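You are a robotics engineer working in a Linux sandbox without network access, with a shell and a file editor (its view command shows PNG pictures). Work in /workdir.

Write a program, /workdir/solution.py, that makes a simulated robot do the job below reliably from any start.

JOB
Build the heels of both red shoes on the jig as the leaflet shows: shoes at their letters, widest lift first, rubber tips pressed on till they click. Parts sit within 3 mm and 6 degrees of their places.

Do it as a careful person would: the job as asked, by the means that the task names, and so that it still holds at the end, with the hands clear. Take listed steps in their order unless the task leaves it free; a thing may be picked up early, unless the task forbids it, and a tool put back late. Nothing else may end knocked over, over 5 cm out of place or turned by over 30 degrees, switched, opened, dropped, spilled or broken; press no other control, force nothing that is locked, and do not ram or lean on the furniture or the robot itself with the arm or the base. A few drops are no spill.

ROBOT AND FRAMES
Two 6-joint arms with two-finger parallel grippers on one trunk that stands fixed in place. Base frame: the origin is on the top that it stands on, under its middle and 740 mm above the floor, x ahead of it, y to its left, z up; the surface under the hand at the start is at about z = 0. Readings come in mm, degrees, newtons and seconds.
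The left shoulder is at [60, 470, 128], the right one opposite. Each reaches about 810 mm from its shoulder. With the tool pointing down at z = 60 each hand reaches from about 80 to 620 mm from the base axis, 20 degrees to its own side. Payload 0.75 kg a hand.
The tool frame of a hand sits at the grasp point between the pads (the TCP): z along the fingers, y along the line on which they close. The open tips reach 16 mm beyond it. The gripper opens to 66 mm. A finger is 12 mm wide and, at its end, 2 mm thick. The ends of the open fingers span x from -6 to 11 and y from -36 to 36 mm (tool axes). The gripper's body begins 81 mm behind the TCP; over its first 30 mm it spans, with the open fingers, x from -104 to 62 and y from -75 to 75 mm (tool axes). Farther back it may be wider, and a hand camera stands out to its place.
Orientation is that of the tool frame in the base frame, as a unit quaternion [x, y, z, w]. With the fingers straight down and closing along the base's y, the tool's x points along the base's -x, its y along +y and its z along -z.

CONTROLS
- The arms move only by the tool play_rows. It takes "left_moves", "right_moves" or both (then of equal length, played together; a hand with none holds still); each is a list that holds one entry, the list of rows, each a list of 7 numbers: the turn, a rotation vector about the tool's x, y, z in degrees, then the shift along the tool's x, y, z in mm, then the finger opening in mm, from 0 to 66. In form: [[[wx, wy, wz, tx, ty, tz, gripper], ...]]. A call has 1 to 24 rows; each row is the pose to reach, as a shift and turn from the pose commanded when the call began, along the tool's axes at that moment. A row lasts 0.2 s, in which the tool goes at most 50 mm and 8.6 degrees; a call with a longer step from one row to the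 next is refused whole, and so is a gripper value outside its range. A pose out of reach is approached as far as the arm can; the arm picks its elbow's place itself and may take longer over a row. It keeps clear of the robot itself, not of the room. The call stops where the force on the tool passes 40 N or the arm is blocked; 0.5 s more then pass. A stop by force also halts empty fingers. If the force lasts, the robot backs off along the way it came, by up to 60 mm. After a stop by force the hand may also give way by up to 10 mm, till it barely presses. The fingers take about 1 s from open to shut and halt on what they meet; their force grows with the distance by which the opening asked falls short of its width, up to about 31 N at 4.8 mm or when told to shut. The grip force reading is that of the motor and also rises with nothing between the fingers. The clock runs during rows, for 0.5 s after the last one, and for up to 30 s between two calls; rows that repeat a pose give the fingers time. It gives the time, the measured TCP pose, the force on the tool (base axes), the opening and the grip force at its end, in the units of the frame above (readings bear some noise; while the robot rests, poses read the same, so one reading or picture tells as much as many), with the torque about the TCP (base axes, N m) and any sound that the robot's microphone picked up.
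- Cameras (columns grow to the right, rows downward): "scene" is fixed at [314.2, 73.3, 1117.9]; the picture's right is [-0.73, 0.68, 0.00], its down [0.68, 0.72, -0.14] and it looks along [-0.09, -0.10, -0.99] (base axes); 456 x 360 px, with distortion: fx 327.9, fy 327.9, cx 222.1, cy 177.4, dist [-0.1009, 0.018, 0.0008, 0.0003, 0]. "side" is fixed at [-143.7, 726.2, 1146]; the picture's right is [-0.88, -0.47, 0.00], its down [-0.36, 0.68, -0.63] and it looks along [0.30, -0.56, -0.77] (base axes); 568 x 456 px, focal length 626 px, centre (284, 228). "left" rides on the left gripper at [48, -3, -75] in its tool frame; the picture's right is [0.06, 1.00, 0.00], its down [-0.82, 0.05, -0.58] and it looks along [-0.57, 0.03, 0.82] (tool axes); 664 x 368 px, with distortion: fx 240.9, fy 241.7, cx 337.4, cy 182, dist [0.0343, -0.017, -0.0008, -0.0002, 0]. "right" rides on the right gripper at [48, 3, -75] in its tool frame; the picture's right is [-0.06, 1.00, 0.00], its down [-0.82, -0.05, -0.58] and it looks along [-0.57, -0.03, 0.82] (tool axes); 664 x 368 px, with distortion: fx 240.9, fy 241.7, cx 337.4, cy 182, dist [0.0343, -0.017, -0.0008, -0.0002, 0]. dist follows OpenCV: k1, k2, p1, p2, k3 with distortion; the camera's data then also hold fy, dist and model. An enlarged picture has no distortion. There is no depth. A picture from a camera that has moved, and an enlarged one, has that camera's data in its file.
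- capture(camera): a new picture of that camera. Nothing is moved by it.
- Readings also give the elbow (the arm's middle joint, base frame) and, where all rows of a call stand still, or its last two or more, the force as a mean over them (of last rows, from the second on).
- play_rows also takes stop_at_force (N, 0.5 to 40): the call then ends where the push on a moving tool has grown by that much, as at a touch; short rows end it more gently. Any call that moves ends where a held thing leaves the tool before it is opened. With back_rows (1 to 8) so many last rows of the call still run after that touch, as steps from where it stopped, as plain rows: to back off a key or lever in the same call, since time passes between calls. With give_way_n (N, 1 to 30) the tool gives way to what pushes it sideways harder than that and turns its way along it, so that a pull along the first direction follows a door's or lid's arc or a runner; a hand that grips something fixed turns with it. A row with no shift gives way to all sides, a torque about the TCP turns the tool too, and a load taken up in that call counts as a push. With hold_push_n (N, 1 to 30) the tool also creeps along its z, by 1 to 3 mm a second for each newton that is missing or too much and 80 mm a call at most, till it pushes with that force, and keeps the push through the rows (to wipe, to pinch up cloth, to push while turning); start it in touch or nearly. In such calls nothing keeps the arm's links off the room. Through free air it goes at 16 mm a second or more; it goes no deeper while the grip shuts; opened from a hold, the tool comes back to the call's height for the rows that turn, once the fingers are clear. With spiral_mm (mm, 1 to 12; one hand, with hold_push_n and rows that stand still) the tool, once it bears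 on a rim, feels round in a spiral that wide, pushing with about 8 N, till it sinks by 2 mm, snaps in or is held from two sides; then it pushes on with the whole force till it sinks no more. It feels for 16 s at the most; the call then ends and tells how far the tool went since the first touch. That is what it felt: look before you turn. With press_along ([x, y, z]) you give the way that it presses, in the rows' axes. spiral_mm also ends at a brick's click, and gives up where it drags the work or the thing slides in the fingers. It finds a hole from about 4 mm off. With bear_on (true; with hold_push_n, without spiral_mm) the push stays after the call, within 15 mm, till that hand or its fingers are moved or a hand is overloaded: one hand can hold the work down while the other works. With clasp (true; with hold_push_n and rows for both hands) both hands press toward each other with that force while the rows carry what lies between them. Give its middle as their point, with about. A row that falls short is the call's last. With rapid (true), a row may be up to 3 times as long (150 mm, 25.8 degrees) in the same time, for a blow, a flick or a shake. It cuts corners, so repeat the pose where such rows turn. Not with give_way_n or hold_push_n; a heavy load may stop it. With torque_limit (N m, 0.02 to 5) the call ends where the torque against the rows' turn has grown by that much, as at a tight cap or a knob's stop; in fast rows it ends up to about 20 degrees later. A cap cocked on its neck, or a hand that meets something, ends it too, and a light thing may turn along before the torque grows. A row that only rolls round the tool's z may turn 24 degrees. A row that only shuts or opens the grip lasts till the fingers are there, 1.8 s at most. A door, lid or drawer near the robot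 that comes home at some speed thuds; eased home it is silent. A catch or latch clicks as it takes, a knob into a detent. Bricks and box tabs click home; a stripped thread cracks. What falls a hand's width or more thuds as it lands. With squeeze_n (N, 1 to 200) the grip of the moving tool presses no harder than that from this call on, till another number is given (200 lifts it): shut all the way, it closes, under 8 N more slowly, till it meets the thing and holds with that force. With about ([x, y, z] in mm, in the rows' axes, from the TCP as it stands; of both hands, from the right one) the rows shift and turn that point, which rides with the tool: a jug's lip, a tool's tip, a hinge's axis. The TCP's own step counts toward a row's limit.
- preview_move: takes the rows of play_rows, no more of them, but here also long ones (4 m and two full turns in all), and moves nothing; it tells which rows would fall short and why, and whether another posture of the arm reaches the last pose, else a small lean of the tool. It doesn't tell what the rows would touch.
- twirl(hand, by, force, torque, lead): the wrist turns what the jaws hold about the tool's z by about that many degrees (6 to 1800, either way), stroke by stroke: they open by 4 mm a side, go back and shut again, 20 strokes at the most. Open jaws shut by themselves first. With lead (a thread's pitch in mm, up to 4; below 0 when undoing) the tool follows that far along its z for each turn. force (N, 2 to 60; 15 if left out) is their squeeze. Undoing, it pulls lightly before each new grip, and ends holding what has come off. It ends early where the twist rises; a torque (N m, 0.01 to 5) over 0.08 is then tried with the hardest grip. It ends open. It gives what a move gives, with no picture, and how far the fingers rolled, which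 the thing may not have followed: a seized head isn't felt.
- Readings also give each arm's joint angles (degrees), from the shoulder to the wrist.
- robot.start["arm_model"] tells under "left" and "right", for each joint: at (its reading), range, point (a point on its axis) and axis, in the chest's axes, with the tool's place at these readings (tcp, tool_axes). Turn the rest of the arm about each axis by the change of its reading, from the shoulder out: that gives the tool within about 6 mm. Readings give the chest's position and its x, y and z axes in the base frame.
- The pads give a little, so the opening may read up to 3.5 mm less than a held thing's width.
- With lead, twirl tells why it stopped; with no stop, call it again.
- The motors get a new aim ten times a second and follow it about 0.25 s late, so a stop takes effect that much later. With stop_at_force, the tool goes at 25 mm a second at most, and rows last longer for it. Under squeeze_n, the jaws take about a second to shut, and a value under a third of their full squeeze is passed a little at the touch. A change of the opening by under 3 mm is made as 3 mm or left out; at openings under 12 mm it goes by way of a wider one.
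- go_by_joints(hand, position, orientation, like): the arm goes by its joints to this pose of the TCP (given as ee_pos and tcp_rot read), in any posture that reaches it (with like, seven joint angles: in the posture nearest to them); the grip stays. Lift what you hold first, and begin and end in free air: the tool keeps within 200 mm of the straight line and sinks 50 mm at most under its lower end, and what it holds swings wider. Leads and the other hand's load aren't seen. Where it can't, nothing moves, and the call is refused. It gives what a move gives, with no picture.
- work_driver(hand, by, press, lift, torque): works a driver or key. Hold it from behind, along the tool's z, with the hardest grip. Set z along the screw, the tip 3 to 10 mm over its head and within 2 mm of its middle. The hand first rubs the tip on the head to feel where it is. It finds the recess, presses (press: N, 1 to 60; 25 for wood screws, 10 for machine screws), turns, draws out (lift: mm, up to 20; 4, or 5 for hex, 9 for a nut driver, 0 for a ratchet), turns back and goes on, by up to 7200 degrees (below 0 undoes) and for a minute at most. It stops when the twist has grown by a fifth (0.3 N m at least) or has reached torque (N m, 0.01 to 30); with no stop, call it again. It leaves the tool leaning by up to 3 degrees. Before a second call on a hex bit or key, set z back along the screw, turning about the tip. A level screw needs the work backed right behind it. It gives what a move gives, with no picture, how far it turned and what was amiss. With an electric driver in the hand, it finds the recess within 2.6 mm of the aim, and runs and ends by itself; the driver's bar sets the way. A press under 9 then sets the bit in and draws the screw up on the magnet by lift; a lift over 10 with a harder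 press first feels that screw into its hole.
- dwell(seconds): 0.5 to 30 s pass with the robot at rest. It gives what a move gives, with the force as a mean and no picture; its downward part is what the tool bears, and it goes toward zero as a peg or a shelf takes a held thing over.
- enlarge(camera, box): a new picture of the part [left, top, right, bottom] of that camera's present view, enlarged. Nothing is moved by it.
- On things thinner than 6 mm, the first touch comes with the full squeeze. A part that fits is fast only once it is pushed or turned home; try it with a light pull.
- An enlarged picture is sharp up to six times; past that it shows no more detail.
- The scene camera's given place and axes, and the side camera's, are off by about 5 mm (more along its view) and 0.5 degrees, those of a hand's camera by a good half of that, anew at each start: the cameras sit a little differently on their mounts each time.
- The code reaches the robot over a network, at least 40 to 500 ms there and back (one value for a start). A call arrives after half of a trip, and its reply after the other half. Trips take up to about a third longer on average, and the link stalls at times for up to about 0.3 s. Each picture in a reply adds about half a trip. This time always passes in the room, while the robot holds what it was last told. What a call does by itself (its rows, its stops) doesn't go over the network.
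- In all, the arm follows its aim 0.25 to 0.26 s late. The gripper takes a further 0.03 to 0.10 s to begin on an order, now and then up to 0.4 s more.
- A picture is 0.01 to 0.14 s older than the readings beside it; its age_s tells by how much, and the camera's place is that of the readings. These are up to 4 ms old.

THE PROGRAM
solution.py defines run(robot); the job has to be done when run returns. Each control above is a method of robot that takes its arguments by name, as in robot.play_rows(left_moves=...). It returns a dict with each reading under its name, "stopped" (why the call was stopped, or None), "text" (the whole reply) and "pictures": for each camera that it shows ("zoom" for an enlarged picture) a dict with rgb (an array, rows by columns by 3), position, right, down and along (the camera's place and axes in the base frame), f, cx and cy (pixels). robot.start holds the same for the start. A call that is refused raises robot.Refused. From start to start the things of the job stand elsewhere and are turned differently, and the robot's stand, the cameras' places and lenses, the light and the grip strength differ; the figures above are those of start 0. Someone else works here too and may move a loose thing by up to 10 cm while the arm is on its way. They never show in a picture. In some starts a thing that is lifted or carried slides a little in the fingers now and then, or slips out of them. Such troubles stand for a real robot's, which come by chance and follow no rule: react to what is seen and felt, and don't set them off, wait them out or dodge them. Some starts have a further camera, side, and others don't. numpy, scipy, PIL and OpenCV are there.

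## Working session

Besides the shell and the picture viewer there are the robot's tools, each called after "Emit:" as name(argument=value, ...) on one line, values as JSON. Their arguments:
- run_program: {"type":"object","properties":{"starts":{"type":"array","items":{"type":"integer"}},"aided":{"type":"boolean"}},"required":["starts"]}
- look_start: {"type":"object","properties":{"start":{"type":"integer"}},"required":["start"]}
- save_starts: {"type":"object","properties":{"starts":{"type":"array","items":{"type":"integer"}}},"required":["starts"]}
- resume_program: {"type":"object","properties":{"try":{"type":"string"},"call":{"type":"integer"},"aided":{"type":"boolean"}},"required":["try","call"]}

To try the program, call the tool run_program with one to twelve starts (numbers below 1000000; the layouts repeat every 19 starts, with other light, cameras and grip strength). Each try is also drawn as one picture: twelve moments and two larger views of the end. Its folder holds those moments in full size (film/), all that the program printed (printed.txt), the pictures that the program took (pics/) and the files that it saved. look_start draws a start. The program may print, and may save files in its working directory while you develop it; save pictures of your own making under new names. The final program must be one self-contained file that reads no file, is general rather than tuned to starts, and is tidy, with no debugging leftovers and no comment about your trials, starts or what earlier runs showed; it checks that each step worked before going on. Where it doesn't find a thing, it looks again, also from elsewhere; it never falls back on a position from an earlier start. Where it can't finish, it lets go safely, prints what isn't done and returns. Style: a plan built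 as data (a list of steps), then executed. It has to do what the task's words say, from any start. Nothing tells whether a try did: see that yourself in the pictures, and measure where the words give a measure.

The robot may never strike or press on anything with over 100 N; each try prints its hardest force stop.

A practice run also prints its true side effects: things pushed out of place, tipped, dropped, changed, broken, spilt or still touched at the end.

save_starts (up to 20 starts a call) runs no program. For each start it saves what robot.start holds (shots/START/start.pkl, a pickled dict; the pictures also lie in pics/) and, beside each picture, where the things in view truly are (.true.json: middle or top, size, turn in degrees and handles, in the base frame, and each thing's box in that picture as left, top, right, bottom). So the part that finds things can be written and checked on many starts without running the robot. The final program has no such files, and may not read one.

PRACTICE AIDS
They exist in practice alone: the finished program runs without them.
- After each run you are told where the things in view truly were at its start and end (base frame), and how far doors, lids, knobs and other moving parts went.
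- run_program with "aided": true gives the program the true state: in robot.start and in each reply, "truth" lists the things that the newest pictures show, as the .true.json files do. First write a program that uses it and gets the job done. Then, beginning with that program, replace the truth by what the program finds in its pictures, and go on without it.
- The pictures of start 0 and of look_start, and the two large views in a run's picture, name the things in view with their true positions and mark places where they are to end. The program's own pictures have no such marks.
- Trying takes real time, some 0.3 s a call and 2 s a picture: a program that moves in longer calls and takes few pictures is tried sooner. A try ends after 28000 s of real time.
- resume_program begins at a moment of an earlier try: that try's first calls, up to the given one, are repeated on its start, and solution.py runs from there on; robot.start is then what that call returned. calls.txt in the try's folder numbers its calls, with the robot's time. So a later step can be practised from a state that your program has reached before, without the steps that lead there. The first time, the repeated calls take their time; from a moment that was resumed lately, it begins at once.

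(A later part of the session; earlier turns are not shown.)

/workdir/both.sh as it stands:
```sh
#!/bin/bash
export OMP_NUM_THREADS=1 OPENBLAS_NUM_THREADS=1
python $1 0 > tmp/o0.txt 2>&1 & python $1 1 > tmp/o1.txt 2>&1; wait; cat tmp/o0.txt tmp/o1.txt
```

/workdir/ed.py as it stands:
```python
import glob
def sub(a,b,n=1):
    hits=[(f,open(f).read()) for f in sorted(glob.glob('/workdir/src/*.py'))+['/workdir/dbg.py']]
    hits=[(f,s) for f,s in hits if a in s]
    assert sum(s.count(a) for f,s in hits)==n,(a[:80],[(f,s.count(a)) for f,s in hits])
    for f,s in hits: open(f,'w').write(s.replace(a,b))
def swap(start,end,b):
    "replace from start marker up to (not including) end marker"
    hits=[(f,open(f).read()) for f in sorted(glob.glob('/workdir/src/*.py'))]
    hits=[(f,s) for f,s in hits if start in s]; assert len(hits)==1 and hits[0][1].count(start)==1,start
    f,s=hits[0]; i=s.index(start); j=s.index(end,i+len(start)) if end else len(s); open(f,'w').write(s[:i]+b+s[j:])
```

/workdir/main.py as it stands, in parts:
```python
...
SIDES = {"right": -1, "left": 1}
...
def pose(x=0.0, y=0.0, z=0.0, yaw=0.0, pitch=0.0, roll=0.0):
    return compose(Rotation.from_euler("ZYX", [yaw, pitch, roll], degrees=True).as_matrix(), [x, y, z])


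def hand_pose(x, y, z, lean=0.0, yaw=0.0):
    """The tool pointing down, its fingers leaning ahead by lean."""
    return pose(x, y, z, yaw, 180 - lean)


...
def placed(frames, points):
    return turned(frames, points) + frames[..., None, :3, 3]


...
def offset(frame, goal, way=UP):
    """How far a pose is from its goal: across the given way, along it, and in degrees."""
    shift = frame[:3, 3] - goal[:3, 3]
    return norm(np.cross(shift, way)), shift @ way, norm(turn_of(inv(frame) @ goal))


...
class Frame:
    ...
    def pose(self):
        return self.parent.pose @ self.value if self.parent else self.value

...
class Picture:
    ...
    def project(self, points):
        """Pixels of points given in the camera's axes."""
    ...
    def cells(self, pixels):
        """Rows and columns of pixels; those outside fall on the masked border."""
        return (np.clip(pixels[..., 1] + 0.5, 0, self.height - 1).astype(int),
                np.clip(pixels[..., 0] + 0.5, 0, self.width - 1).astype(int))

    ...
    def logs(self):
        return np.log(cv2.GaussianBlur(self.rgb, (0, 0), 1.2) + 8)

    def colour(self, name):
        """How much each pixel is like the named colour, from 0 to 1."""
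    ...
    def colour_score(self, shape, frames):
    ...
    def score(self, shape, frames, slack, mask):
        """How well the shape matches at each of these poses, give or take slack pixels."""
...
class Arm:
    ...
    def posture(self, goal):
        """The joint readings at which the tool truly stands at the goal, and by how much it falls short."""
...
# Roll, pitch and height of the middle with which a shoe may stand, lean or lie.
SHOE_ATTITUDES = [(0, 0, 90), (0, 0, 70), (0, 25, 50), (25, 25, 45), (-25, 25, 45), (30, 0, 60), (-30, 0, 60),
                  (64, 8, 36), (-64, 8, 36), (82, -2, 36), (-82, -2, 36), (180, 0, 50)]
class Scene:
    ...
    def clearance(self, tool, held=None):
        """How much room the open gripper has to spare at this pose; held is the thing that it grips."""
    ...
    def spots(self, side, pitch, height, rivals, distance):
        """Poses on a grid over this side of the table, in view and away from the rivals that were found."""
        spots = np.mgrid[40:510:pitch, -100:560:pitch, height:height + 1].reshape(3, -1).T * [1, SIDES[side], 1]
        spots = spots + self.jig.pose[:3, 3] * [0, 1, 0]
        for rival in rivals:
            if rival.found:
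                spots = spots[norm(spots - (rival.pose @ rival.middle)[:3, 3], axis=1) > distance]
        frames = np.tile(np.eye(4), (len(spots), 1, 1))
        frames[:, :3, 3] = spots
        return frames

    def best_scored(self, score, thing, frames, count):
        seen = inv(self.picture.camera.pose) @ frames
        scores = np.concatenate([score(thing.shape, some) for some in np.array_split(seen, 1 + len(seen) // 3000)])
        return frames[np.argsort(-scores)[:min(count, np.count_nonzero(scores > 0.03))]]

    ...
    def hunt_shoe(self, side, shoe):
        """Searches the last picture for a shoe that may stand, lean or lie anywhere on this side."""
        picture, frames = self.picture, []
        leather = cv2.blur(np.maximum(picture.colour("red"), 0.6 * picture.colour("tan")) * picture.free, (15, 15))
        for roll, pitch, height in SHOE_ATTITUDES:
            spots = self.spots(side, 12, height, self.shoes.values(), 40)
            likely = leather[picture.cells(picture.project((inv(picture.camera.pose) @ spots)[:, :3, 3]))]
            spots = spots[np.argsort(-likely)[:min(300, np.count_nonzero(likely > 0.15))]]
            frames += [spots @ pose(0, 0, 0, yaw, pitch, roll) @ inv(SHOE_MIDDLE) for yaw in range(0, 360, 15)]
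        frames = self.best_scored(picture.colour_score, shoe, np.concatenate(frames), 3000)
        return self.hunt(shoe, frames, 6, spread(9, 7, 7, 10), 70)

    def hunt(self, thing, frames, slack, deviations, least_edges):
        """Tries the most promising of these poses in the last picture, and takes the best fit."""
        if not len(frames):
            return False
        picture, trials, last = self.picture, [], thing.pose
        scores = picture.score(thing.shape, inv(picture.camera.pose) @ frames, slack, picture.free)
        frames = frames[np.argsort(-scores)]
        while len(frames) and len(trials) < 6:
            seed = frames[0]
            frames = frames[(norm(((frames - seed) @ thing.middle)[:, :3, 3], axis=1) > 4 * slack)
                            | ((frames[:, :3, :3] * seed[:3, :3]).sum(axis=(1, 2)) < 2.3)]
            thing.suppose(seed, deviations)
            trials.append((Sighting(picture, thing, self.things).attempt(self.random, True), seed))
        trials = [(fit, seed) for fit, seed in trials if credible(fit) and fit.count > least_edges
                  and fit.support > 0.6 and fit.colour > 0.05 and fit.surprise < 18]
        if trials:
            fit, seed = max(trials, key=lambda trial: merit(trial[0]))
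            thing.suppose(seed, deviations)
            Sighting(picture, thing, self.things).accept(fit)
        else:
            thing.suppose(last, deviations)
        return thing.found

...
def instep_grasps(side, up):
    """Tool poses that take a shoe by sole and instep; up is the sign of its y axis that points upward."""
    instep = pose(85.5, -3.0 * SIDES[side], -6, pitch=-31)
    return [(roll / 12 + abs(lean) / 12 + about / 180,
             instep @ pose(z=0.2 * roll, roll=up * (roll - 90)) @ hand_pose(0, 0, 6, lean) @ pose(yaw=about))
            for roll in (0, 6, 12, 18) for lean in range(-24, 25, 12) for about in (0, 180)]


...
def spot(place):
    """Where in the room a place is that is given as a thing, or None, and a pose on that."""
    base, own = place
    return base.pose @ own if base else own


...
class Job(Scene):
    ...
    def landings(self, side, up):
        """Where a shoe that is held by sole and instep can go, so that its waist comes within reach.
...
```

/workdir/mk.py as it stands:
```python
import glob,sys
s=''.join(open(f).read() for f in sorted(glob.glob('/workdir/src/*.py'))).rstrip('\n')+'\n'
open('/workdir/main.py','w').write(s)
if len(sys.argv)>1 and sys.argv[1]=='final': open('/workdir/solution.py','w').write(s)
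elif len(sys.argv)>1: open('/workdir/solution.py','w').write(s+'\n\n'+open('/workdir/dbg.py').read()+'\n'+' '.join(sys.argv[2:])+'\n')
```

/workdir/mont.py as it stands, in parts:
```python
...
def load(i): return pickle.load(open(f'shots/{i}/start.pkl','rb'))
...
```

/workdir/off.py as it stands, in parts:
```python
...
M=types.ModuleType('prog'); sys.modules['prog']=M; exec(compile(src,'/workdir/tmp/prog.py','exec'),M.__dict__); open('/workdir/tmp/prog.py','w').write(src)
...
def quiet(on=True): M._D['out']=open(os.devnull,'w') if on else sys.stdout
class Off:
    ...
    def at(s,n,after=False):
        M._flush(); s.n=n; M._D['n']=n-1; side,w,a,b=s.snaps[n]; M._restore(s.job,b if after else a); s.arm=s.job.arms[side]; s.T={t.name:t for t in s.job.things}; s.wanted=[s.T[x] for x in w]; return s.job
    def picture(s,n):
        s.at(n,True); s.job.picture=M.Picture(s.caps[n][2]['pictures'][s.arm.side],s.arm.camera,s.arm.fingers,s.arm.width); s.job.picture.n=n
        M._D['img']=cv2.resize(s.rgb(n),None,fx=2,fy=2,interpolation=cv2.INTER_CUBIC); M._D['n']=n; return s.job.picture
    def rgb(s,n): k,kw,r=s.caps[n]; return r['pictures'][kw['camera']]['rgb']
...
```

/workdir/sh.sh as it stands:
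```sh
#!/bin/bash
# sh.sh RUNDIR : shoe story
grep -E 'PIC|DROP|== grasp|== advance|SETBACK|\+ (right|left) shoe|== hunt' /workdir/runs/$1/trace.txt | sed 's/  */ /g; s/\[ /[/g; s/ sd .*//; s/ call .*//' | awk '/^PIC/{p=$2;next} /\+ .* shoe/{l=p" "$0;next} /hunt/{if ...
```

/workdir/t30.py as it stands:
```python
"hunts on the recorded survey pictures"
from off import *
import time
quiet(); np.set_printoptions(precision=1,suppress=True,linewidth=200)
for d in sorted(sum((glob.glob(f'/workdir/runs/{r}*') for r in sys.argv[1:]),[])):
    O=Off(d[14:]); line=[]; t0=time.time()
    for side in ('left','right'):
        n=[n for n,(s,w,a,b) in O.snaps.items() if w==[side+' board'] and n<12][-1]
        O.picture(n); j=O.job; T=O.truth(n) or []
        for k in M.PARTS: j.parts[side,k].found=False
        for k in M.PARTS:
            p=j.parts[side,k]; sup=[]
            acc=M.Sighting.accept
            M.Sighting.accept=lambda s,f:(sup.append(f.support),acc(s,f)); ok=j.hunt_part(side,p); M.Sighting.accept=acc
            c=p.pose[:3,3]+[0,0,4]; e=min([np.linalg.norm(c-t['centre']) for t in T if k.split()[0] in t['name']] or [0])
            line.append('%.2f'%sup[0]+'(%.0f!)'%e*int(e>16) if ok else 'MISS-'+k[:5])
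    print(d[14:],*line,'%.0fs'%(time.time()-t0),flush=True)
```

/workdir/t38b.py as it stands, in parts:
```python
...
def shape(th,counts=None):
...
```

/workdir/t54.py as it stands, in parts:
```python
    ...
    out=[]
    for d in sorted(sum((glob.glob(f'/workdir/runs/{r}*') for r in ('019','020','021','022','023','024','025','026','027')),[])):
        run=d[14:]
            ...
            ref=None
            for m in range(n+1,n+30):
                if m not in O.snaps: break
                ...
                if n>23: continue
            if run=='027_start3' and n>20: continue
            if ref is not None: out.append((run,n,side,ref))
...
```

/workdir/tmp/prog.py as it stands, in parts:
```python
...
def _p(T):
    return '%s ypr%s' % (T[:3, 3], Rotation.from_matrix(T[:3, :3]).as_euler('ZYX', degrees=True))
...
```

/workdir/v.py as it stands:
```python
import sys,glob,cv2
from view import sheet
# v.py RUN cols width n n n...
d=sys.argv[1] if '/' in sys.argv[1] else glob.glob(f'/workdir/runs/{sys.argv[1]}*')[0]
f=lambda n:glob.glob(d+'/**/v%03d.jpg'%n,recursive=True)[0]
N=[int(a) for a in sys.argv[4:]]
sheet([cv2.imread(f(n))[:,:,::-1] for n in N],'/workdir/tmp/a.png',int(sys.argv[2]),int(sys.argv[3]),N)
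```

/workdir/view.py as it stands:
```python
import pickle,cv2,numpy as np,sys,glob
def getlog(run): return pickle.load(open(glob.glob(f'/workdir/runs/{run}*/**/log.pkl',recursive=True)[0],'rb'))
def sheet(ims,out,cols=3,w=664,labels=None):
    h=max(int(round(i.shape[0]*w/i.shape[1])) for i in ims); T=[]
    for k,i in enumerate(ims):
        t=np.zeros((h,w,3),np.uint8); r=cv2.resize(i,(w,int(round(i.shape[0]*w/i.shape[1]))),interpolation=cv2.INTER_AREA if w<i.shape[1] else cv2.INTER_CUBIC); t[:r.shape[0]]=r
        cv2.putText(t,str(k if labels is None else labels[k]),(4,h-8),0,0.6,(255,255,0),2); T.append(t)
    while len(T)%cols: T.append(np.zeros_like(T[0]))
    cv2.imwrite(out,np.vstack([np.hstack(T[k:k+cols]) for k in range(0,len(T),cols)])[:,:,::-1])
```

```bash
cd /workdir && for s in 1 3 4 8 9 12; do echo "## $s"; grep -E 'DROP|SETBACK' runs/028_start$s/trace.txt | sed 's/  */ /g; s/ call .*//; s/SETBACK/!/; s/ the / /g' | cut -c1-70 | uniq -c | tr '\n' ';' | sed 's/  */ /g'; echo; done; ./sh.sh 028_start4 60 | tail -32
```

```text
## 1
 1 DROP right shoe from [ 310. -134.5 99.4] ypr[ 73.7 8. -38. ] 7; 1 ! test; 1 ! right shoe has yet to be taken by its waist; 1 DROP left shoe from [344.9 350.4 99.4] ypr[-111.2 8. 38. ] 0; 1 ! test;
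## 3
 1 DROP right shoe from [ 278. -131.1 99.4] ypr[108. 8. 38.] 1; 1 ! test; 1 ! right shoe has yet to be taken by its waist; 1 DROP left shoe from [151.3 215.7 99.4] ypr[76.8 8. 38. ] 0; 1 ! test; 2 ! left shoe was not found;
## 4
 1 DROP right shoe from [ 106.3 -182.7 99.4] ypr[23.2 8. 38. ] 0; 1 ! test; 1 ! right shoe has yet to be taken by its waist; 1 DROP left shoe from [279.1 182.3 99.4] ypr[-28.6 8. 38. ] 0; 1 ! test; 9 ! left shoe lies where hand cannot take it;
## 8
 1 DROP right shoe from [ 270.8 -155.1 99.4] ypr[-169.3 8. 38. ] 1; 1 ! test; 1 DROP left shoe from [226.1 201.1 99.4] ypr[131. 8. 38.] 0; 1 ! test;
## 9
 1 DROP right shoe from [309.2 -93.6 99.4] ypr[157.9 8. -38. ] 0; 1 ! test; 1 ! fingers do not get around right shoe; 1 ! right shoe has yet to be taken by its waist; 1 DROP left shoe from [217.5 210.2 99.4] ypr[-77.5 8. -38. ] 1; 1 ! test; 2 ! left shoe has yet to be taken by its waist;
## 12
 1 DROP right shoe from [ 145. -156.4 99.4] ypr[39.1 8. 38. ] 4; 1 ! test; 1 DROP left shoe from [218.5 273.4 99.4] ypr[-144.1 8. -38. ] 1; 1 ! test;
30  + left shoe n106 sup0.98 sur8 col0.44 in room [263.2 159.5 98. ] ypr[-2.7 0.1 -0.1]
 == advance -0.4 miss [0.8 0.1 -0.2]
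31  + left shoe n74 sup1.00 sur3 col0.39 in room [263.1 159.5 98. ] ypr[-2.7 0.1 -0.2]
DROP left shoe from [279.1 182.3 99.4] ypr[-28.6 8. 38. ] 0
SETBACK test
32  + left shoe n151 sup0.81 sur3 col1.06 in room [277.1 156.2 63.7] ypr[-21.9 12.2 60.1] HUNT True
33  + left shoe n144 sup0.76 sur0 col1.25 in room [276.9 155.7 63.3] ypr[-21.8 12.2 60.2]
SETBACK the left shoe lies where the hand cannot take it
34  + left shoe n153 sup0.83 sur14 col1.11 in room [277.2 156.2 63. ] ypr[-21.9 11.9 60.1] HUNT True
35  + left shoe n145 sup0.77 sur0 col1.28 in room [277. 155.8 62.9] ypr[-21.8 12. 60.1]
SETBACK the left shoe lies where the hand cannot take it
36  + left shoe n153 sup0.83 sur11 col1.08 in room [278.1 156.1 62.3] ypr[-22. 11.7 60.1] HUNT True
37  + left shoe n144 sup0.78 sur0 col1.29 in room [277.7 155.8 63.1] ypr[-21.9 12.1 60.2]
SETBACK the left shoe lies where the hand cannot take it
38  + left shoe n153 sup0.82 sur3 col1.09 in room [278.2 156. 62.8] ypr[-22. 11.8 60. ] HUNT True
39  + left shoe n144 sup0.78 sur0 col1.26 in room [278. 155.7 62.9] ypr[-21.9 12. 60.2]
SETBACK the left shoe lies where the hand cannot take it
40  + left shoe n153 sup0.79 sur10 col1.07 in room [278.8 156. 62.5] ypr[-22.1 11.8 60.1] HUNT True
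41  + left shoe n145 sup0.77 sur0 col1.29 in room [278.6 155.5 62.5] ypr[-21.9 12. 60.1]
SETBACK the left shoe lies where the hand cannot take it
42  + left shoe n153 sup0.82 sur2 col1.10 in room [278.8 155.7 62.7] ypr[-22. 11.8 60.1] HUNT True
43  + left shoe n144 sup0.76 sur0 col1.26 in room [278.7 155.6 63.2] ypr[-21.9 12.1 60.2]
SETBACK the left shoe lies where the hand cannot take it
44  + left shoe n153 sup0.81 sur2 col1.06 in room [279. 155.9 62.8] ypr[-22. 11.8 60. ] HUNT True
45  + left shoe n144 sup0.78 sur0 col1.27 in room [278.8 155.5 62.9] ypr[-21.9 12. 60.2]
SETBACK the left shoe lies where the hand cannot take it
46  + left shoe n153 sup0.81 sur2 col1.12 in room [279.1 155.9 62.7] ypr[-22. 11.9 60.2] HUNT True
47  + left shoe n145 sup0.79 sur0 col1.26 in room [279. 155.4 62.6] ypr[-21.9 11.9 60.2]
SETBACK the left shoe lies where the hand cannot take it
48  + left shoe n153 sup0.80 sur2 col1.10 in room [279.2 155.9 62.7] ypr[-22.1 11.9 60.2] HUNT True
49  + left shoe n145 sup0.77 sur0 col1.25 in room [279.1 155.5 62.8] ypr[-21.9 12.1 60.1]
SETBACK the left shoe lies where the hand cannot take it
```

```bash
cd /workdir && ls runs/028_start4/ | head -5; ls runs/028_start4/film | tail -4; n=$(grep -B30 -m1 'cannot take' runs/028_start4/trace.txt | grep PIC | tail -1 | cut -d' ' -f2); echo $n; python v.py 028_start4 2 660 $((n-1)) $n
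```

```text
calls.txt
film
film.png
pics
printed.txt
08_255s.png
09_304s.png
10_385s.png
11_427s.png
33
```

View /workdir/tmp/a.png

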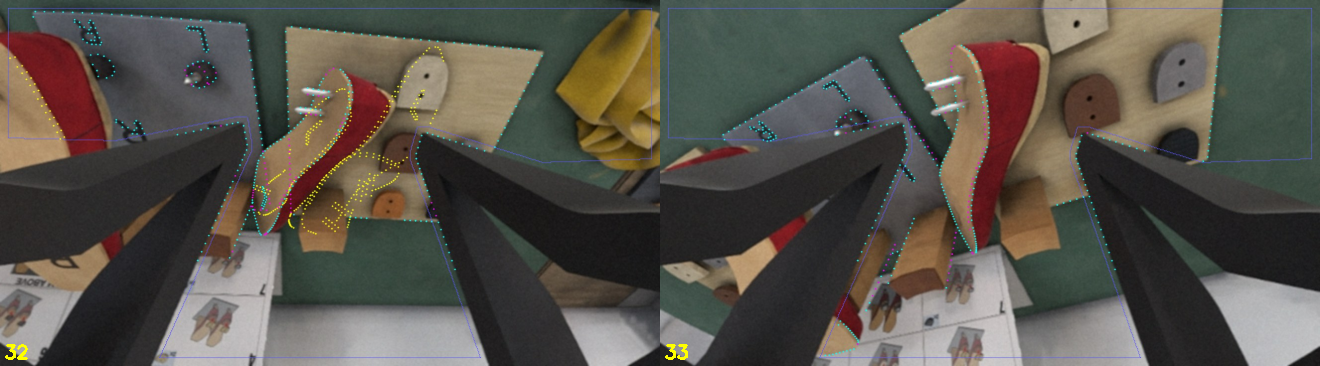

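```bash
cd /workdir && cat > t52.py <<'E'
from off import *
from numpy.linalg import inv
quiet()
O=Off(sys.argv[1]); j=O.at(int(sys.argv[2]),True); side=O.arm.side; arm=O.arm; shoe=j.shoes[side]; up=np.sign(shoe.pose[2,1]); sign=M.SIDES[side]
def who(T):
    r=[]
    for t in j.things:
        if t.found:
            own=M.placed(inv(t.pose),M.placed(T,j.hand)); gap=np.min([(own@p[:,:3].T+p[:,3]).max(axis=1) for p in t.shape.solids],0)+99*(t is shoe)*(j.hand[:,2]>-45)
            gap=gap-np.minimum(0.12*(M.FINGER_REACH-j.hand[:,2]),8); r.append((round(gap.min()),t.name[:7],int(j.hand[gap.argmin(),2])))
    return min(r)
instep=M.pose(85.5,-3.0*sign,-6,pitch=-31)
for roll in (-12,0,12,24,30):
  for about in (0,180):
    print('roll',roll,about,end=': ')
    for lean in (-36,-24,-12,0,12,24,36):
        g=instep@M.pose(z=0.2*roll,roll=up*(roll-90))@M.hand_pose(0,0,6,lean)@M.pose(yaw=about); T=shoe.pose@g
        print(lean,*who(T),'R' if arm.posture(T)[1]>1 else '',[max(-9,round(j.clearance(M.spot(l)@g,shoe))) if arm.posture(M.spot(l)@g)[1]<1 else 'R' for l in j.landings(side,up)],end=' | ')
    print()
E
python t52.py 028_start4 33 | sed "s/'//g; s/  */ /g"
```

```text
roll -12 0: -36 -27 left bo -65 [-9, -1] | -24 -27 left bo -50 [-9, -2] | -12 -27 left bo -65 [-9, -1] | 0 -27 left bo -50 [-9, R] | 12 -22 left bo -50 [-9, -3] | 24 -14 left bo -50 [-9, -3] | 36 -10 left br -73 [-9, -3] | 
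roll -12 180: -36 -27 left bo -50 [-9, R] | -24 -26 left bo -65 [-9, -3] | -12 -27 left bo -57 [-9, -2] | 0 -27 left bo -57 [-9, -2] | 12 -19 left bo -50 [-9, -1] | 24 -14 left bo -72 [-9, -1] | 36 -10 left br -73 [-9, -2] | 
roll 0 0: -36 -27 left bo -57 [-9, 6] | -24 -27 left bo -57 [-8, 5] | -12 -27 left bo -65 [-9, 5] | 0 -27 left bo -50 [-9, 4] | 12 -22 left bo -50 [-9, 3] | 24 -13 left bo -50 [-9, 3] | 36 -9 left sh -50 [-9, R] | 
roll 0 180: -36 -27 left bo -73 [-9, 3] | -24 -27 left bo -50 [-7, 3] | -12 -27 left bo -57 [-9, 5] | 0 -27 left bo -50 [-9, 5] | 12 -19 left bo -50 [-9, 5] | 24 -11 left bo -50 [-9, 6] | 36 -11 left sh -50 [-9, 7] | 
roll 12 0: -36 -27 left bo -57 [-6, 13] | -24 -27 left bo -57 [1, 13] | -12 -27 left bo -50 [3, 13] | 0 -27 left bo -50 [-4, 12] | 12 -21 left bo -50 [-9, 11] | 24 -12 left bo -50 [-9, 10] | 36 -11 left sh -72 [-9, 11] | 
roll 12 180: -36 -27 left bo -50 [-5, 10] | -24 -27 left bo -50 [2, 11] | -12 -27 left bo -57 [1, 12] | 0 -26 left bo -57 [-7, 12] | 12 -19 left bo -50 [-9, 13] | 24 -10 left bo -50 [-9, 14] | 36 -8 left sh -50 [-9, 14] | 
roll 24 0: -36 -26 left bo -57 [1, 18] | -24 -27 left bo -50 [8, 17] | -12 -26 left bo -50 [13, 17] | 0 -18 left bo -50 [7, 16] | 12 -13 left bo -50 [-4, 15] | 24 -4 left bo -50 [-9, 14] | 36 -15 left sh -72 [-9, 2] | 
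roll 24 180: -36 -25 left bo -50 R [3, 15] | -24 -24 left bo -50 R [9, 15] | -12 -24 left bo -50 R [13, 17] | 0 -17 left bo -50 [7, 17] | 12 -10 left bo -50 [-7, 17] | 24 -2 left bo -50 [-9, 14] | 36 -7 left sh -50 [-9, 2] | 
roll 30 0: -36 -24 jig -95 [4, 15] | -24 -23 left bo -50 [11, 14] | -12 -18 left bo -50 [16, 14] | 0 -11 left bo -50 [17, 13] | 12 -5 left bo -50 [6, 12] | 24 -6 left sh -50 [-6, -2] | 36 -17 left sh -72 R [-9, -9] | 
roll 30 180: -36 -22 left bo -50 R [6, 12] | -24 -22 left bo -50 R [11, 12] | -12 -17 left bo -50 R [15, 13] | 0 -11 left bo -50 R [16, 14] | 12 -5 left bo -50 R [1, 14] | 24 -5 left sh -50 R [-9, -2] | 36 -10 left sh -50 R [-9, -9] | 
```

```bash
cd /workdir && python - <<'E'
from ed import *
sub('for roll in (0, 6, 12, 18) for lean in range(-24, 25, 12)','for roll in range(0, 31, 6) for lean in range(-24, 25, 12)')
E
./sh.sh 028_start3 80 | sed -n '/DROP left/,$p' | head -14 | cut -c1-120; n=$(grep -A8 'DROP left' runs/028_start3/trace.txt | grep -m1 PIC | cut -d' ' -f2); echo $n;  grep -E "^PIC" runs/028_start3/trace.txt | sed -n "$((n+1)),$((n+6))p" | cut -c1-90; python v.py 028_start3 3 560 $n $((n+1)) $((n+2)) $((n+3)) $((n+4)) $((n+5))
```

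```text
DROP left shoe from [151.3 215.7 99.4] ypr[76.8 8. 38. ] 0
SETBACK test
(32 no) (33 no) (34 no) (35 no) (36 no) (37 no) (38 no) (39 no) (40 no) (41 no) (42 no) (43 no) SETBACK the left shoe wa
(44 no) (45 no) (46 no) (47 no) (48 no) (49 no) (50 no) (51 no) (52 no) (53 no) (54 no) (55 no) SETBACK the left shoe wa
(56 no) (57 no) 58  + left shoe n135 sup0.99 sur2 col0.38 in room [133.9 245.7 92.3] ypr[71.1 30.6 2.1] HUNT True
59  + left shoe n106 sup0.92 sur1 col0.42 in room [135.4 245.7 90.5] ypr[71.5 30.3 2.5]
 == grasp [58. -3.6 2. ] ypr[0. -12. 0.]
61  + left shoe n111 sup0.96 sur1 col0.33 in room [133.6 246.4 90.4] ypr[71. 30.2 1.5]
 == advance -0.1 miss [-0.1 -0.9 0.2]
66  + left shoe n96 sup1.00 sur0 col0.42 in hand [-56.7 2.9 11.2] ypr[0.3 12.1 -0.4]
 == advance 0.4 miss [-0.2 -0.4 0.4]
67  + left shoe n94 sup0.98 sur5 col0.42 in hand [-56.4 2.9 11.9] ypr[0.3 12.9 -0.5]
 == advance 0.6 miss [-1.3 -0.4 0.6]
32
PIC 32 left call 108 tool [112.9 286.4 228. ] ypr[ 1.1 -0.4  0.8] cpu 48
PIC 33 left call 110 tool [112.8 219.6 225.5] ypr[ 0.3 -0.6  1.2] cpu 54
PIC 34 left call 112 tool [123.2 356.  228.4] ypr[ 0.3 -0.4  0.1] cpu 59
PIC 35 left call 114 tool [205.9  64.4 224.3] ypr[ 0.5 -0.3  1. ] cpu 65
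PIC 36 left call 116 tool [200.7 201.1 225.7] ypr[0.  0.  1.4] cpu 70
PIC 37 left call 118 tool [200.3 351.  226.7] ypr[0.3 0.4 0.3] cpu 76
```

View /workdir/tmp/a.png

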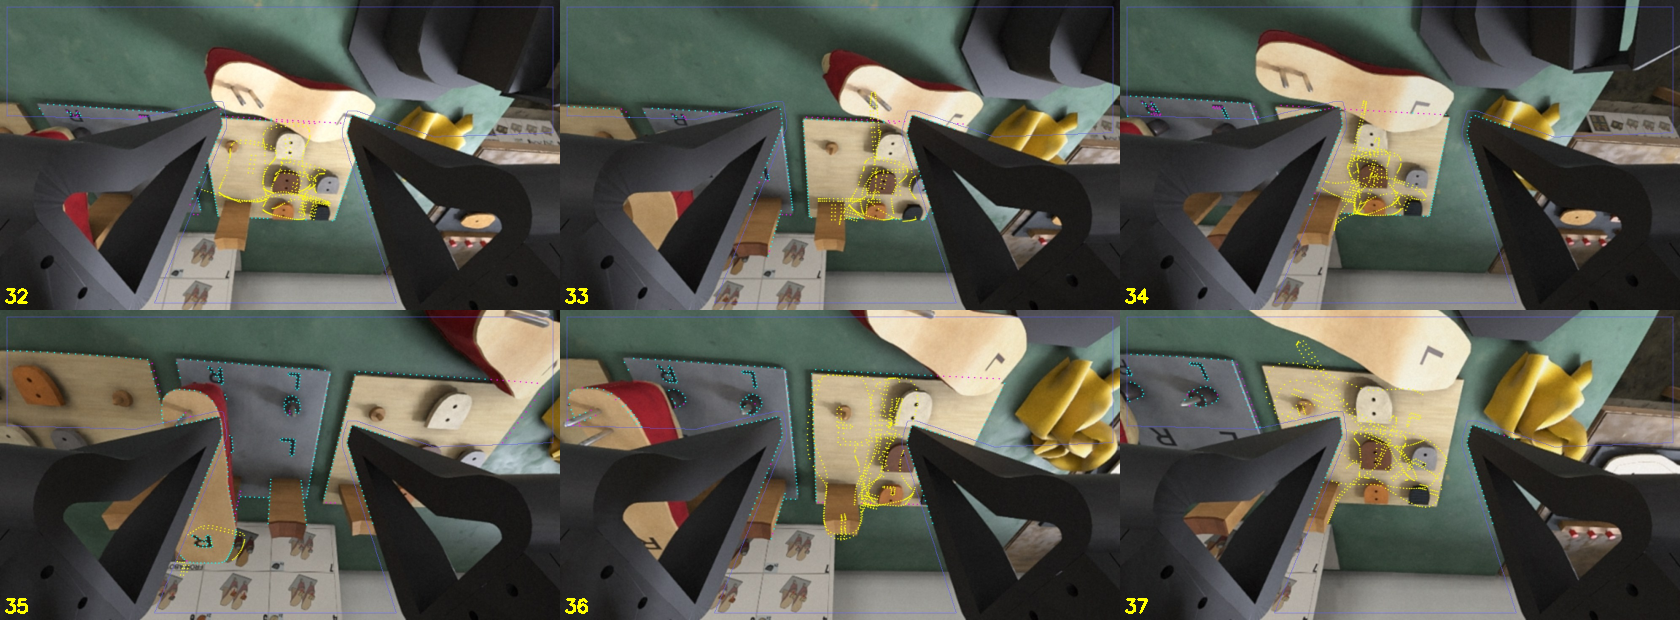

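```bash
cd /workdir && sed -i "s/'026','027')/'026','027','028')/; s/range(n+1,n+30)/range(n+1,n+40)/; s/if run=='027_start3' and n>20: continue/if run=='027_start3' and n>14 or run=='028_start4' and n>35 or run=='028_start3' and (34<n<44 or 46<n<56) or run=='026_start1' and n>34: continue/" t54.py && python t54.py make | grep 028 && cat > t61.py <<'E'
from off import *
from numpy.linalg import inv
quiet(); np.set_printoptions(precision=2,suppress=True,linewidth=200)
for r,n,side,ref in pickle.load(open('tmp/shoe_cases.pkl','rb')):
    if r!='028_start3' or n not in (32,33,34): continue
    O=Off(r); P=O.picture(n); sh=O.job.shoes[side].shape; F=inv(P.camera.pose)@ref
    c=P.cells(P.project(M.placed(F,sh.patches[0][1]))); L=P.logs[c]
    print(n,np.percentile(O.rgb(n)[c],[25,50,75],axis=0).tolist(),np.median(np.c_[L[:,0]-L[:,1],L[:,1]-L[:,2]],0),P.colour('tan')[c].mean(),[round(float(P.colour_score(types.SimpleNamespace(patches=[p]),F)),2) for p in sh.patches])
    c=P.cells(P.project(M.placed(F,sh.patches[1][1]))); L=P.logs[c]; print('   red',O.rgb(n)[c][P.colour('red')[c].argmax()],P.colour('red')[c].max())
E
python t61.py
```

```text
028_start1 [13, 20, 38]
028_start12 [12, 27]
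028_start3 [11, 17, 32, 33, 34, 44, 45, 46, 56, 57, 58]
028_start4 [11, 17, 32, 34]
028_start8 [12, 27]
028_start9 [11, 15, 21, 40, 47, 53]
32 [[245.0, 213.0, 167.0], [253.0, 239.0, 206.0], [255.0, 246.0, 221.0]] [0.06 0.14] 0.6170800714412283 [0.23, 0.04, -0.17, 0.0, 0.23]
   red [99 27 30] 0.9481683099787294
33 [[222.0, 202.0, 164.0], [239.0, 227.0, 196.0], [241.0, 232.0, 208.0]] [0.05 0.11] 0.5215496154343982 [0.15, -0.01, -0.16, 0.0, 0.22]
   red [90 21 24] 0.9601549429604208
34 [[222.0, 193.0, 150.0], [225.0, 205.0, 169.0], [227.0, 220.0, 197.0]] [0.09 0.18] 0.7652932510114657 [0.37, 0.01, -0.21, 0.0, 0.24]
   red [90 27 30] 0.8291956968112685
```

```bash
cd /workdir && ./both.sh t54.py | sed 's/_start/_/g; s/ [0-9]*Y//g' ; python - <<'E'
from ed import *
sub('''        leather = cv2.blur(np.maximum(picture.colour("red"), 0.6 * picture.colour("tan")) * picture.free, (15, 15))
''','''        red, tan = (picture.colour(name) * picture.free for name in ("red", "tan"))
        from_red = cv2.distanceTransform(np.uint8(cv2.blur(red, (3, 3)) < 0.6), cv2.DIST_L2, 3)
        leather = cv2.blur(np.maximum(red, 0.6 * tan), (15, 15)) / (1 + np.minimum(from_red / 60, 9) ** 2)
''')
sub('np.count_nonzero(likely > 0.15)','np.count_nonzero(likely > 0.1)')
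E
./both.sh t54.py | sed 's/_start/_/g; s/ [0-9]*Y//g'
```

```text
019_17 8n | 019_5 | 021_24 | 023_62 8n 10F 11n 12n | 023_78 | 026_0 | 026_10 28F | 026_6 | 027_0 | 027_3 | 028_1 | 028_3 32n 33n 34n 44n 45n 46n 56n 57n | 028_8 | 
 {'Y': 26, 'n': 12, 'F': 2} 164s
019_2 | 021_21 | 023_59 8n | 023_74 8n | 023_81 | 026_1 34F | 026_13 | 026_8 | 027_1 11F 12F 15n 16F 18n 19n 20n 21n 22n | 027_7 | 028_12 | 028_4 | 028_9 | 
 {'Y': 39, 'n': 8, 'F': 4} 208s
019_17 8n | 019_5 | 021_24 | 023_62 10n 11n 12n | 023_78 | 026_0 12n | 026_10 11n 28n | 026_6 15n 32n | 027_0 18n 47n | 027_3 | 028_1 20n 38n | 028_3 17n 32n 33F 34n 44n 45n 46n 56n 57n | 028_8 12n | 
 {'Y': 17, 'n': 22, 'F': 1} 118s
019_2 | 021_21 | 023_59 8n 28n | 023_74 8n | 023_81 | 026_1 | 026_13 | 026_8 | 027_1 11F 12n 15n 16n 18n 19n 20n 21n 22n | 027_7 17n | 028_12 27n | 028_4 | 028_9 21n 53n | 
 {'Y': 35, 'n': 15, 'F': 1} 179s
```

```bash
cd /workdir && python - <<'E'
from ed import *
sub('''        red, tan = (picture.colour(name) * picture.free for name in ("red", "tan"))
        from_red = cv2.distanceTransform(np.uint8(cv2.blur(red, (3, 3)) < 0.6), cv2.DIST_L2, 3)
        leather = cv2.blur(np.maximum(red, 0.6 * tan), (15, 15)) / (1 + np.minimum(from_red / 60, 9) ** 2)
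''','''        leather = cv2.blur(np.maximum(picture.colour("red"), 0.6 * picture.colour("tan")) * picture.free, (15, 15))
''')
sub('np.count_nonzero(likely > 0.1)','np.count_nonzero(likely > 0.15)')
E
cat > t56.py <<'E'
"rank of the true pose among the seeds, for variants of the pool"
from off import *
import time
from numpy.linalg import inv,norm
quiet(); np.set_printoptions(precision=1,suppress=True,linewidth=200)
C=pickle.load(open('tmp/shoe_cases.pkl','rb')); part=int(sys.argv[1])
C=[c for c in C if not (c[0]=='027_start1' and c[1] in (18,19,20,21,22)) and not (c[0]=='028_start3' and c[1]>40) and not (c[0]=='023_start62' and c[1] in (10,11,12))]
out=[]
for r,n,side,ref in C[part::2]:
        O=Off(r)
        P=O.picture(n); j=O.job; s=j.shoes[side]; s.found=False; frames=[]; rk=[]; t0=time.time()
        leather=cv2.blur(np.maximum(P.colour("red"),0.6*P.colour("tan"))*P.free,(15,15))
        for a,(roll,pitch,height) in enumerate(M.SHOE_ATTITUDES+[(0,30,52)]):
            spots=j.spots(side,12,height,j.shoes.values(),40)
            likely=leather[P.cells(P.project((inv(P.camera.pose)@spots)[:,:3,3]))]
            spots=spots[np.argsort(-likely)[:min(900,np.count_nonzero(likely>0.15))]]
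            frames+=[spots@M.pose(0,0,0,yaw,pitch,roll)@inv(M.SHOE_MIDDLE) for yaw in range(0,360,15)]; rk+=[np.c_[np.arange(len(spots)),np.full(len(spots),a)]]*24
        F=np.concatenate(frames); rk=np.concatenate(rk); S=inv(P.camera.pose)@F
        c=np.concatenate([P.colour_score(s.shape,x) for x in np.array_split(S,1+len(S)//3000)]); t1=time.time()
        keep=np.argsort(-c)[:24000]
        pp=s.shape.patches; s.shape.patches=[]; e=np.concatenate([P.score(s.shape,x,6,P.free) for x in np.array_split(S[keep],16)]); s.shape.patches=pp
        out.append((r,n,ref,F[keep].astype(np.float32),c[keep],e,rk[keep],(len(F),t1-t0,time.time()-t1)))
pickle.dump(out,open('tmp/rank%d.pkl'%part,'wb'))
E
time ./both.sh t56.py
cat > t57.py <<'E'
from off import *
from numpy.linalg import inv,norm
D=pickle.load(open('tmp/rank0.pkl','rb'))+pickle.load(open('tmp/rank1.pkl','rb')); print(np.mean([d[-1] for d in D],0))
def rank(d,ns,pool,ew):
    run,n,ref,F,c,e,rk,_=d; k=np.flatnonzero((rk[:,0]<ns)&(rk[:,1]<12))[:pool]; F=F[k][np.argsort(-(ew*e[k]+0.6*c[k]))][:4000]
    for i in range(20):
        if not len(F): break
        s=F[0]; o=M.offset(s.astype(float)@M.SHOE_MIDDLE,ref@M.SHOE_MIDDLE)
        if np.hypot(o[0],o[1]/2)<20 and o[2]<24: return i
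        F=F[(norm(((F-s)@M.SHOE_MIDDLE)[:,:3,3],axis=1)>24)|((F[:,:3,:3]*s[:3,:3]).sum(axis=(1,2))<2.3)]
    return 20
for ns,pool in ((300,3000),(900,3000),(900,10000),(900,24000)):
  for ew in (1,2,3.5):
    R=np.array([rank(d,ns,pool,ew) for d in D]); print(ns,pool,ew,len(R),[int((R<k).sum()) for k in (1,3,6,10,20)],*['%s/%d'%(d[0][1:3]+d[0][9:],d[1]) for d,r in zip(D,R) if r>=10])
E
python t57.py
```

```text
[146512.2      3.       1.1]
300 3000 1 77 [50, 65, 68, 69, 71] 2362/8 2610/28 283/32 283/34 271/12 271/15 283/33 289/21
300 3000 2 77 [49, 65, 67, 67, 69] 1917/8 2362/8 2610/28 283/32 283/34 260/12 271/12 271/15 283/33 288/12
300 3000 3.5 77 [48, 61, 65, 67, 69] 1917/8 2362/8 2610/28 283/32 283/34 192/8 271/12 271/15 283/33 288/12
900 3000 1 77 [50, 65, 67, 69, 71] 2362/8 2610/28 283/32 283/34 271/12 271/15 283/33 289/21
900 3000 2 77 [50, 65, 67, 68, 69] 2362/8 2610/28 283/32 283/34 260/12 271/12 271/15 283/33 288/12
900 3000 3.5 77 [49, 61, 65, 67, 69] 1917/8 2362/8 2610/28 283/32 283/34 192/8 271/12 271/15 283/33 288/12
900 10000 1 77 [51, 66, 68, 71, 72] 2610/28 283/32 271/12 271/15 283/33 289/21
900 10000 2 77 [49, 65, 68, 69, 70] 1917/8 2610/28 283/32 260/12 271/12 271/15 283/33 288/12
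900 10000 3.5 77 [46, 58, 64, 69, 71] 1917/8 2610/28 283/32 192/8 271/12 271/15 283/33 288/12
900 24000 1 77 [51, 66, 68, 71, 72] 2610/28 283/32 271/12 271/15 283/33 289/21
900 24000 2 77 [48, 62, 68, 70, 71] 1917/8 2610/28 260/12 271/12 271/15 283/33 288/12
900 24000 3.5 77 [44, 58, 61, 65, 71] 1917/8 2374/8 2610/28 271/11 273/13 192/8 2378/8 270/47 271/12 271/15 283/33 288/12
real	3m0.183s
user	5m26.621s
sys	0m24.639s
```

```bash
cd /workdir && cat > t62.py <<'E'
from off import *
from numpy.linalg import inv,norm
quiet(); np.set_printoptions(precision=2,suppress=True,linewidth=200)
D=pickle.load(open('tmp/rank0.pkl','rb'))+pickle.load(open('tmp/rank1.pkl','rb'))
for run,n,ref,F,c,e,rk,_ in D:
    if (run,n) not in (('028_start3',32),('028_start3',33),('028_start3',34),('028_start9',21),('026_start10',28),('028_start8',12)): continue
    O=Off(run); P=O.picture(n); sh=O.job.shoes[O.arm.side].shape; S=(inv(P.camera.pose)@ref)[None]
    ct=P.colour_score(sh,S)[0]; et=P.score(sh,S,6,P.free)[0]-0.6*ct
    d=norm(((F-ref)@M.SHOE_MIDDLE)[:,:3,3],axis=1); near=np.flatnonzero((d<25)&((F[:,:3,:3]*ref[:3,:3]).sum(axis=(1,2))>2.8)); t=e+0.6*c; k=t.argmax()
    print(run,n,M._p(ref@M.SHOE_MIDDLE),'true c%.2f e%.2f'%(ct,et),'| top c%.2f e%.2f'%(c[k],e[k]),M._p(F[k]@M.SHOE_MIDDLE),'| near',len(near),*(['c%.2f e%.2f'%(c[i],e[i]),rk[i]] for i in near[np.argsort(-t[near])[:1]]),'pool min %.2f %.2f'%(c[2999],c[-1]))
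E
python t62.py
```

```text
026_start10 28 [323.68  27.06 112.69] ypr[0.45 8.02 0.56] true c0.61 e0.67 | top c0.66 e0.41 [352.    30.89  90.  ] ypr[0. 0. 0.] | near 7 ['c0.60 e0.28', array([233,   0])] pool min 0.41 0.23
028_start3 32 [150.54 296.43  42.23] ypr[71.01 30.22  1.57] true c0.33 e0.52 | top c0.58 e0.37 [292.   300.32  52.  ] ypr[ 0. 30.  0.] | near 23 ['c0.27 e0.39', array([14, 12])] pool min 0.33 0.17
028_start3 34 [150.54 296.43  42.23] ypr[71.01 30.22  1.57] true c0.41 e0.59 | top c0.21 e0.45 [148.   300.38  52.  ] ypr[75. 30.  0.] | near 57 ['c0.21 e0.45', array([ 5, 12])] pool min 0.28 0.11
028_start3 33 [150.54 296.43  42.23] ypr[71.01 30.22  1.57] true c0.20 e0.50 | top c0.54 e0.34 [292.  288.3  52. ] ypr[15. 30. -0.] | near 9 ['c0.16 e0.36', array([296,  12])] pool min 0.28 0.12
028_start8 12 [ 196.57 -183.87   46.39] ypr[177.24  33.12   0.09] true c0.56 e0.51 | top c0.70 e0.30 [ 184.  -189.9   70. ] ypr[-15.   0.   0.] | near 83 ['c0.62 e0.26', array([23,  2])] pool min 0.40 0.22
028_start9 21 [ 331.72 -174.69   76.88] ypr[ 7.76 -3.31 -5.6 ] true c0.59 e0.62 | top c0.68 e0.30 [ 352.   -159.24   70.  ] ypr[0. 0. 0.] | near 80 ['c0.67 e0.31', array([14,  1])] pool min 0.37 0.16
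```

```bash
cd /workdir && python - <<'E'
from ed import *
sub('(0, 25, 50), (25, 25, 45)','(0, 30, 47), (25, 25, 45)')
sub('''        spots = spots + self.jig.pose[:3, 3] * [0, 1, 0]
''','''        spots = spots + self.jig.pose[:3, 3] * [0, 1, 0] + self.random.uniform(-pitch, pitch, 3) * [0.5, 0.5, 0]
''')
sub('''"""Poses on a grid over this side of the table, in view and away from the rivals that were found."""''','''"""Poses on a grid, a new one each time, over this side of the table and away from the rivals found."""''')
sub('np.concatenate(frames), 3000)','np.concatenate(frames), 8000)')
sub('min(300, np.count_nonzero(likely > 0.15))','min(450, np.count_nonzero(likely > 0.15))')
sub('len(trials) < 6','len(trials) < 8')
sub('''        scores = picture.score(thing.shape, inv(picture.camera.pose) @ frames, slack, picture.free)
        frames = frames[np.argsort(-scores)]
''','''        frames = self.best_scored(lambda shape, seen: picture.score(shape, seen, slack, picture.free), thing, frames)
''')
sub('def best_scored(self, score, thing, frames, count):','def best_scored(self, score, thing, frames, count=3000):')
sub('''        if not len(frames):
            return False
        picture, trials, last''','''        picture, trials, last''')
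sub('''        seen = inv(self.picture.camera.pose) @ frames
        scores = np.concatenate([score(thing.shape, some) for some in np.array_split(seen, 1 + len(seen) // 3000)])
''','''        if not len(frames):
            return frames
        seen = inv(self.picture.camera.pose) @ frames
        scores = np.concatenate([score(thing.shape, some) for some in np.array_split(seen, 1 + len(seen) // 2000)])
''')
E
./both.sh t54.py | sed 's/_start/_/g; s/ [0-9]*Y//g'; cat t49.py | head -30
```

```text
019_17 8n | 019_5 | 021_24 | 023_62 10n 11n 12n | 023_78 | 026_0 | 026_10 28n | 026_6 | 027_0 | 027_3 | 028_1 | 028_3 32n 33n 34n 44n 45n 57n 58n | 028_8 | 
 {'Y': 28, 'n': 12, 'F': 0} 259s
019_2 8n | 021_21 | 023_59 8n | 023_74 8n | 023_81 | 026_1 12F | 026_13 | 026_8 | 027_1 11n 12F 15n 16n 18n 19n 20n 21n 22n | 027_7 | 028_12 | 028_4 | 028_9 | 
 {'Y': 38, 'n': 11, 'F': 2} 333s
from off import *
import re,time,sys
quiet(); M._D['draw']=False
res={}
for d in sorted(glob.glob('/workdir/runs/02[45]_*'))[int(sys.argv[1])::2]:
    O=Off(os.path.basename(d)+'/'[:0]) ; L=open(O.dir+'/trace.txt').read().split('\n'); name=None; todo=[]; k=0
    for l in L:
        if l.startswith('DROP'): name=' '.join(l.split()[1:4]); k=0
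        if l.startswith('PIC'): n=int(l.split()[1])
        if '== hunt' in l and name and k<3: todo.append((n,name)); k+=1
    for n,name in todo:
        out=[]
        for tipped in (1.5,6):
            O.picture(n); j=O.job; part=O.T[name]; part.found=False; ok=j.hunt_part(name.split()[0],part,tipped)
            tr=[t for t in O.truth(n) if name.split()[1] in t['name']] if O.truth(n) else []
            mid=(part.pose@M.pose(-1.6,0,3.5))[:3,3]
            e=min([np.linalg.norm((mid-np.array(t['centre']))[:2]) for t in tr] or [999])
            out.append('%4.0f/%2.0f'%(e,M.tilt(part.pose)) if ok else '   -   ')
        print(os.path.basename(d)[:12],n,name[:12],*out,flush=True)
```

```bash
cd /workdir && export OMP_NUM_THREADS=1 OPENBLAS_NUM_THREADS=1; sed -i 's/ok=j.hunt_part(side,p);/ok=j.hunt_part(side,p,1.5);/' t30.py; (python t30.py 022 028_start1 028_start3 > tmp/o0.txt 2>&1 &  python t30.py 023 > tmp/o1.txt 2>&1; wait); cat tmp/o0.txt tmp/o1.txt
```

```text
022_start57 0.99 0.90 0.88 0.70 0.61 1.00 0.91 0.97 0.83 0.97 14s
022_start60 0.95 0.90 0.84 0.64 MISS-rubbe 1.00 0.90 1.00 0.95 0.93 14s
022_start63 0.93 0.94 0.93 0.83 0.65 1.00 0.96 1.00 0.78 1.00 14s
022_start64 0.99 0.94 0.92 0.72 0.63 1.00 0.94 1.00 0.86 0.87 14s
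022_start66 0.94 0.96 0.90 0.84 0.69 1.00 0.92 0.89 0.69 0.92 14s
022_start67 0.93 0.96 0.93 0.81 0.67 1.00 0.94 1.00 0.89 1.00 16s
022_start69 0.99 0.93 0.89 0.83 MISS-rubbe 1.00 0.94 1.00 0.83 1.00 17s
022_start70 0.89 0.87 0.82 0.80 MISS-rubbe 1.00 0.94 0.87 0.86 0.83 14s
022_start71 0.95 0.96 0.86 0.78 0.62 1.00 0.90 0.97 0.86 0.97 14s
022_start72 0.97 0.94 0.89 0.86 0.74 1.00 0.96 1.00 0.91 0.99 14s
028_start1 0.91(17!) 1.00 0.90(18!) 0.66(19!) MISS-rubbe 0.99(17!) 0.92(18!) 0.98(16!) 0.89 0.97(16!) 15s
028_start12 0.96 0.88 0.86 0.84 0.66 1.00 0.88 0.98 0.83 0.96 14s
028_start3 0.96 0.93 0.92 0.86 0.70 1.00 0.99 0.84 0.91 1.00 13s
023_start58 0.93 0.88 0.82 0.84 0.63 0.99 0.92 1.00 0.89 1.00 13s
023_start59 1.00 1.00 0.93 0.86 0.78 1.00 0.94 1.00 0.69 0.99 13s
023_start61 0.95 1.00 0.92 0.81 0.64 0.99 0.87 1.00 0.75 1.00 14s
023_start62 0.97 0.96 0.89 0.66 MISS-rubbe 0.99 0.88 0.84 0.66 0.69 12s
023_start65 0.96 0.91 0.88 0.69 MISS-rubbe 1.00 0.94 0.98 0.89 1.00 14s
023_start68 1.00 0.88 0.85 0.75 MISS-rubbe 1.00 0.92 0.98 0.89 0.99 16s
023_start73 1.00 0.96 0.82 0.77 0.63 0.99 0.92 1.00 0.86 0.93 17s
023_start74 0.95 0.87 0.88 0.77 MISS-rubbe 0.98 0.96 0.87 0.78 1.00 14s
023_start75 0.91 0.88 0.90 0.77 MISS-rubbe 1.00 0.92 1.00 0.95 0.91 15s
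023_start78 1.00 0.96 0.90 0.77 0.73 1.00 0.88 1.00 0.94 0.99 14s
023_start81 0.99 0.94 0.93 0.83 0.84 1.00 0.91 0.92 0.84 1.00 14s
023_start86 0.97 0.93 0.93 0.95 0.84 1.00 0.96 0.94 0.95 1.00 14s
```

```bash
cd /workdir && python mk.py dev
```

```text
(no output)
```

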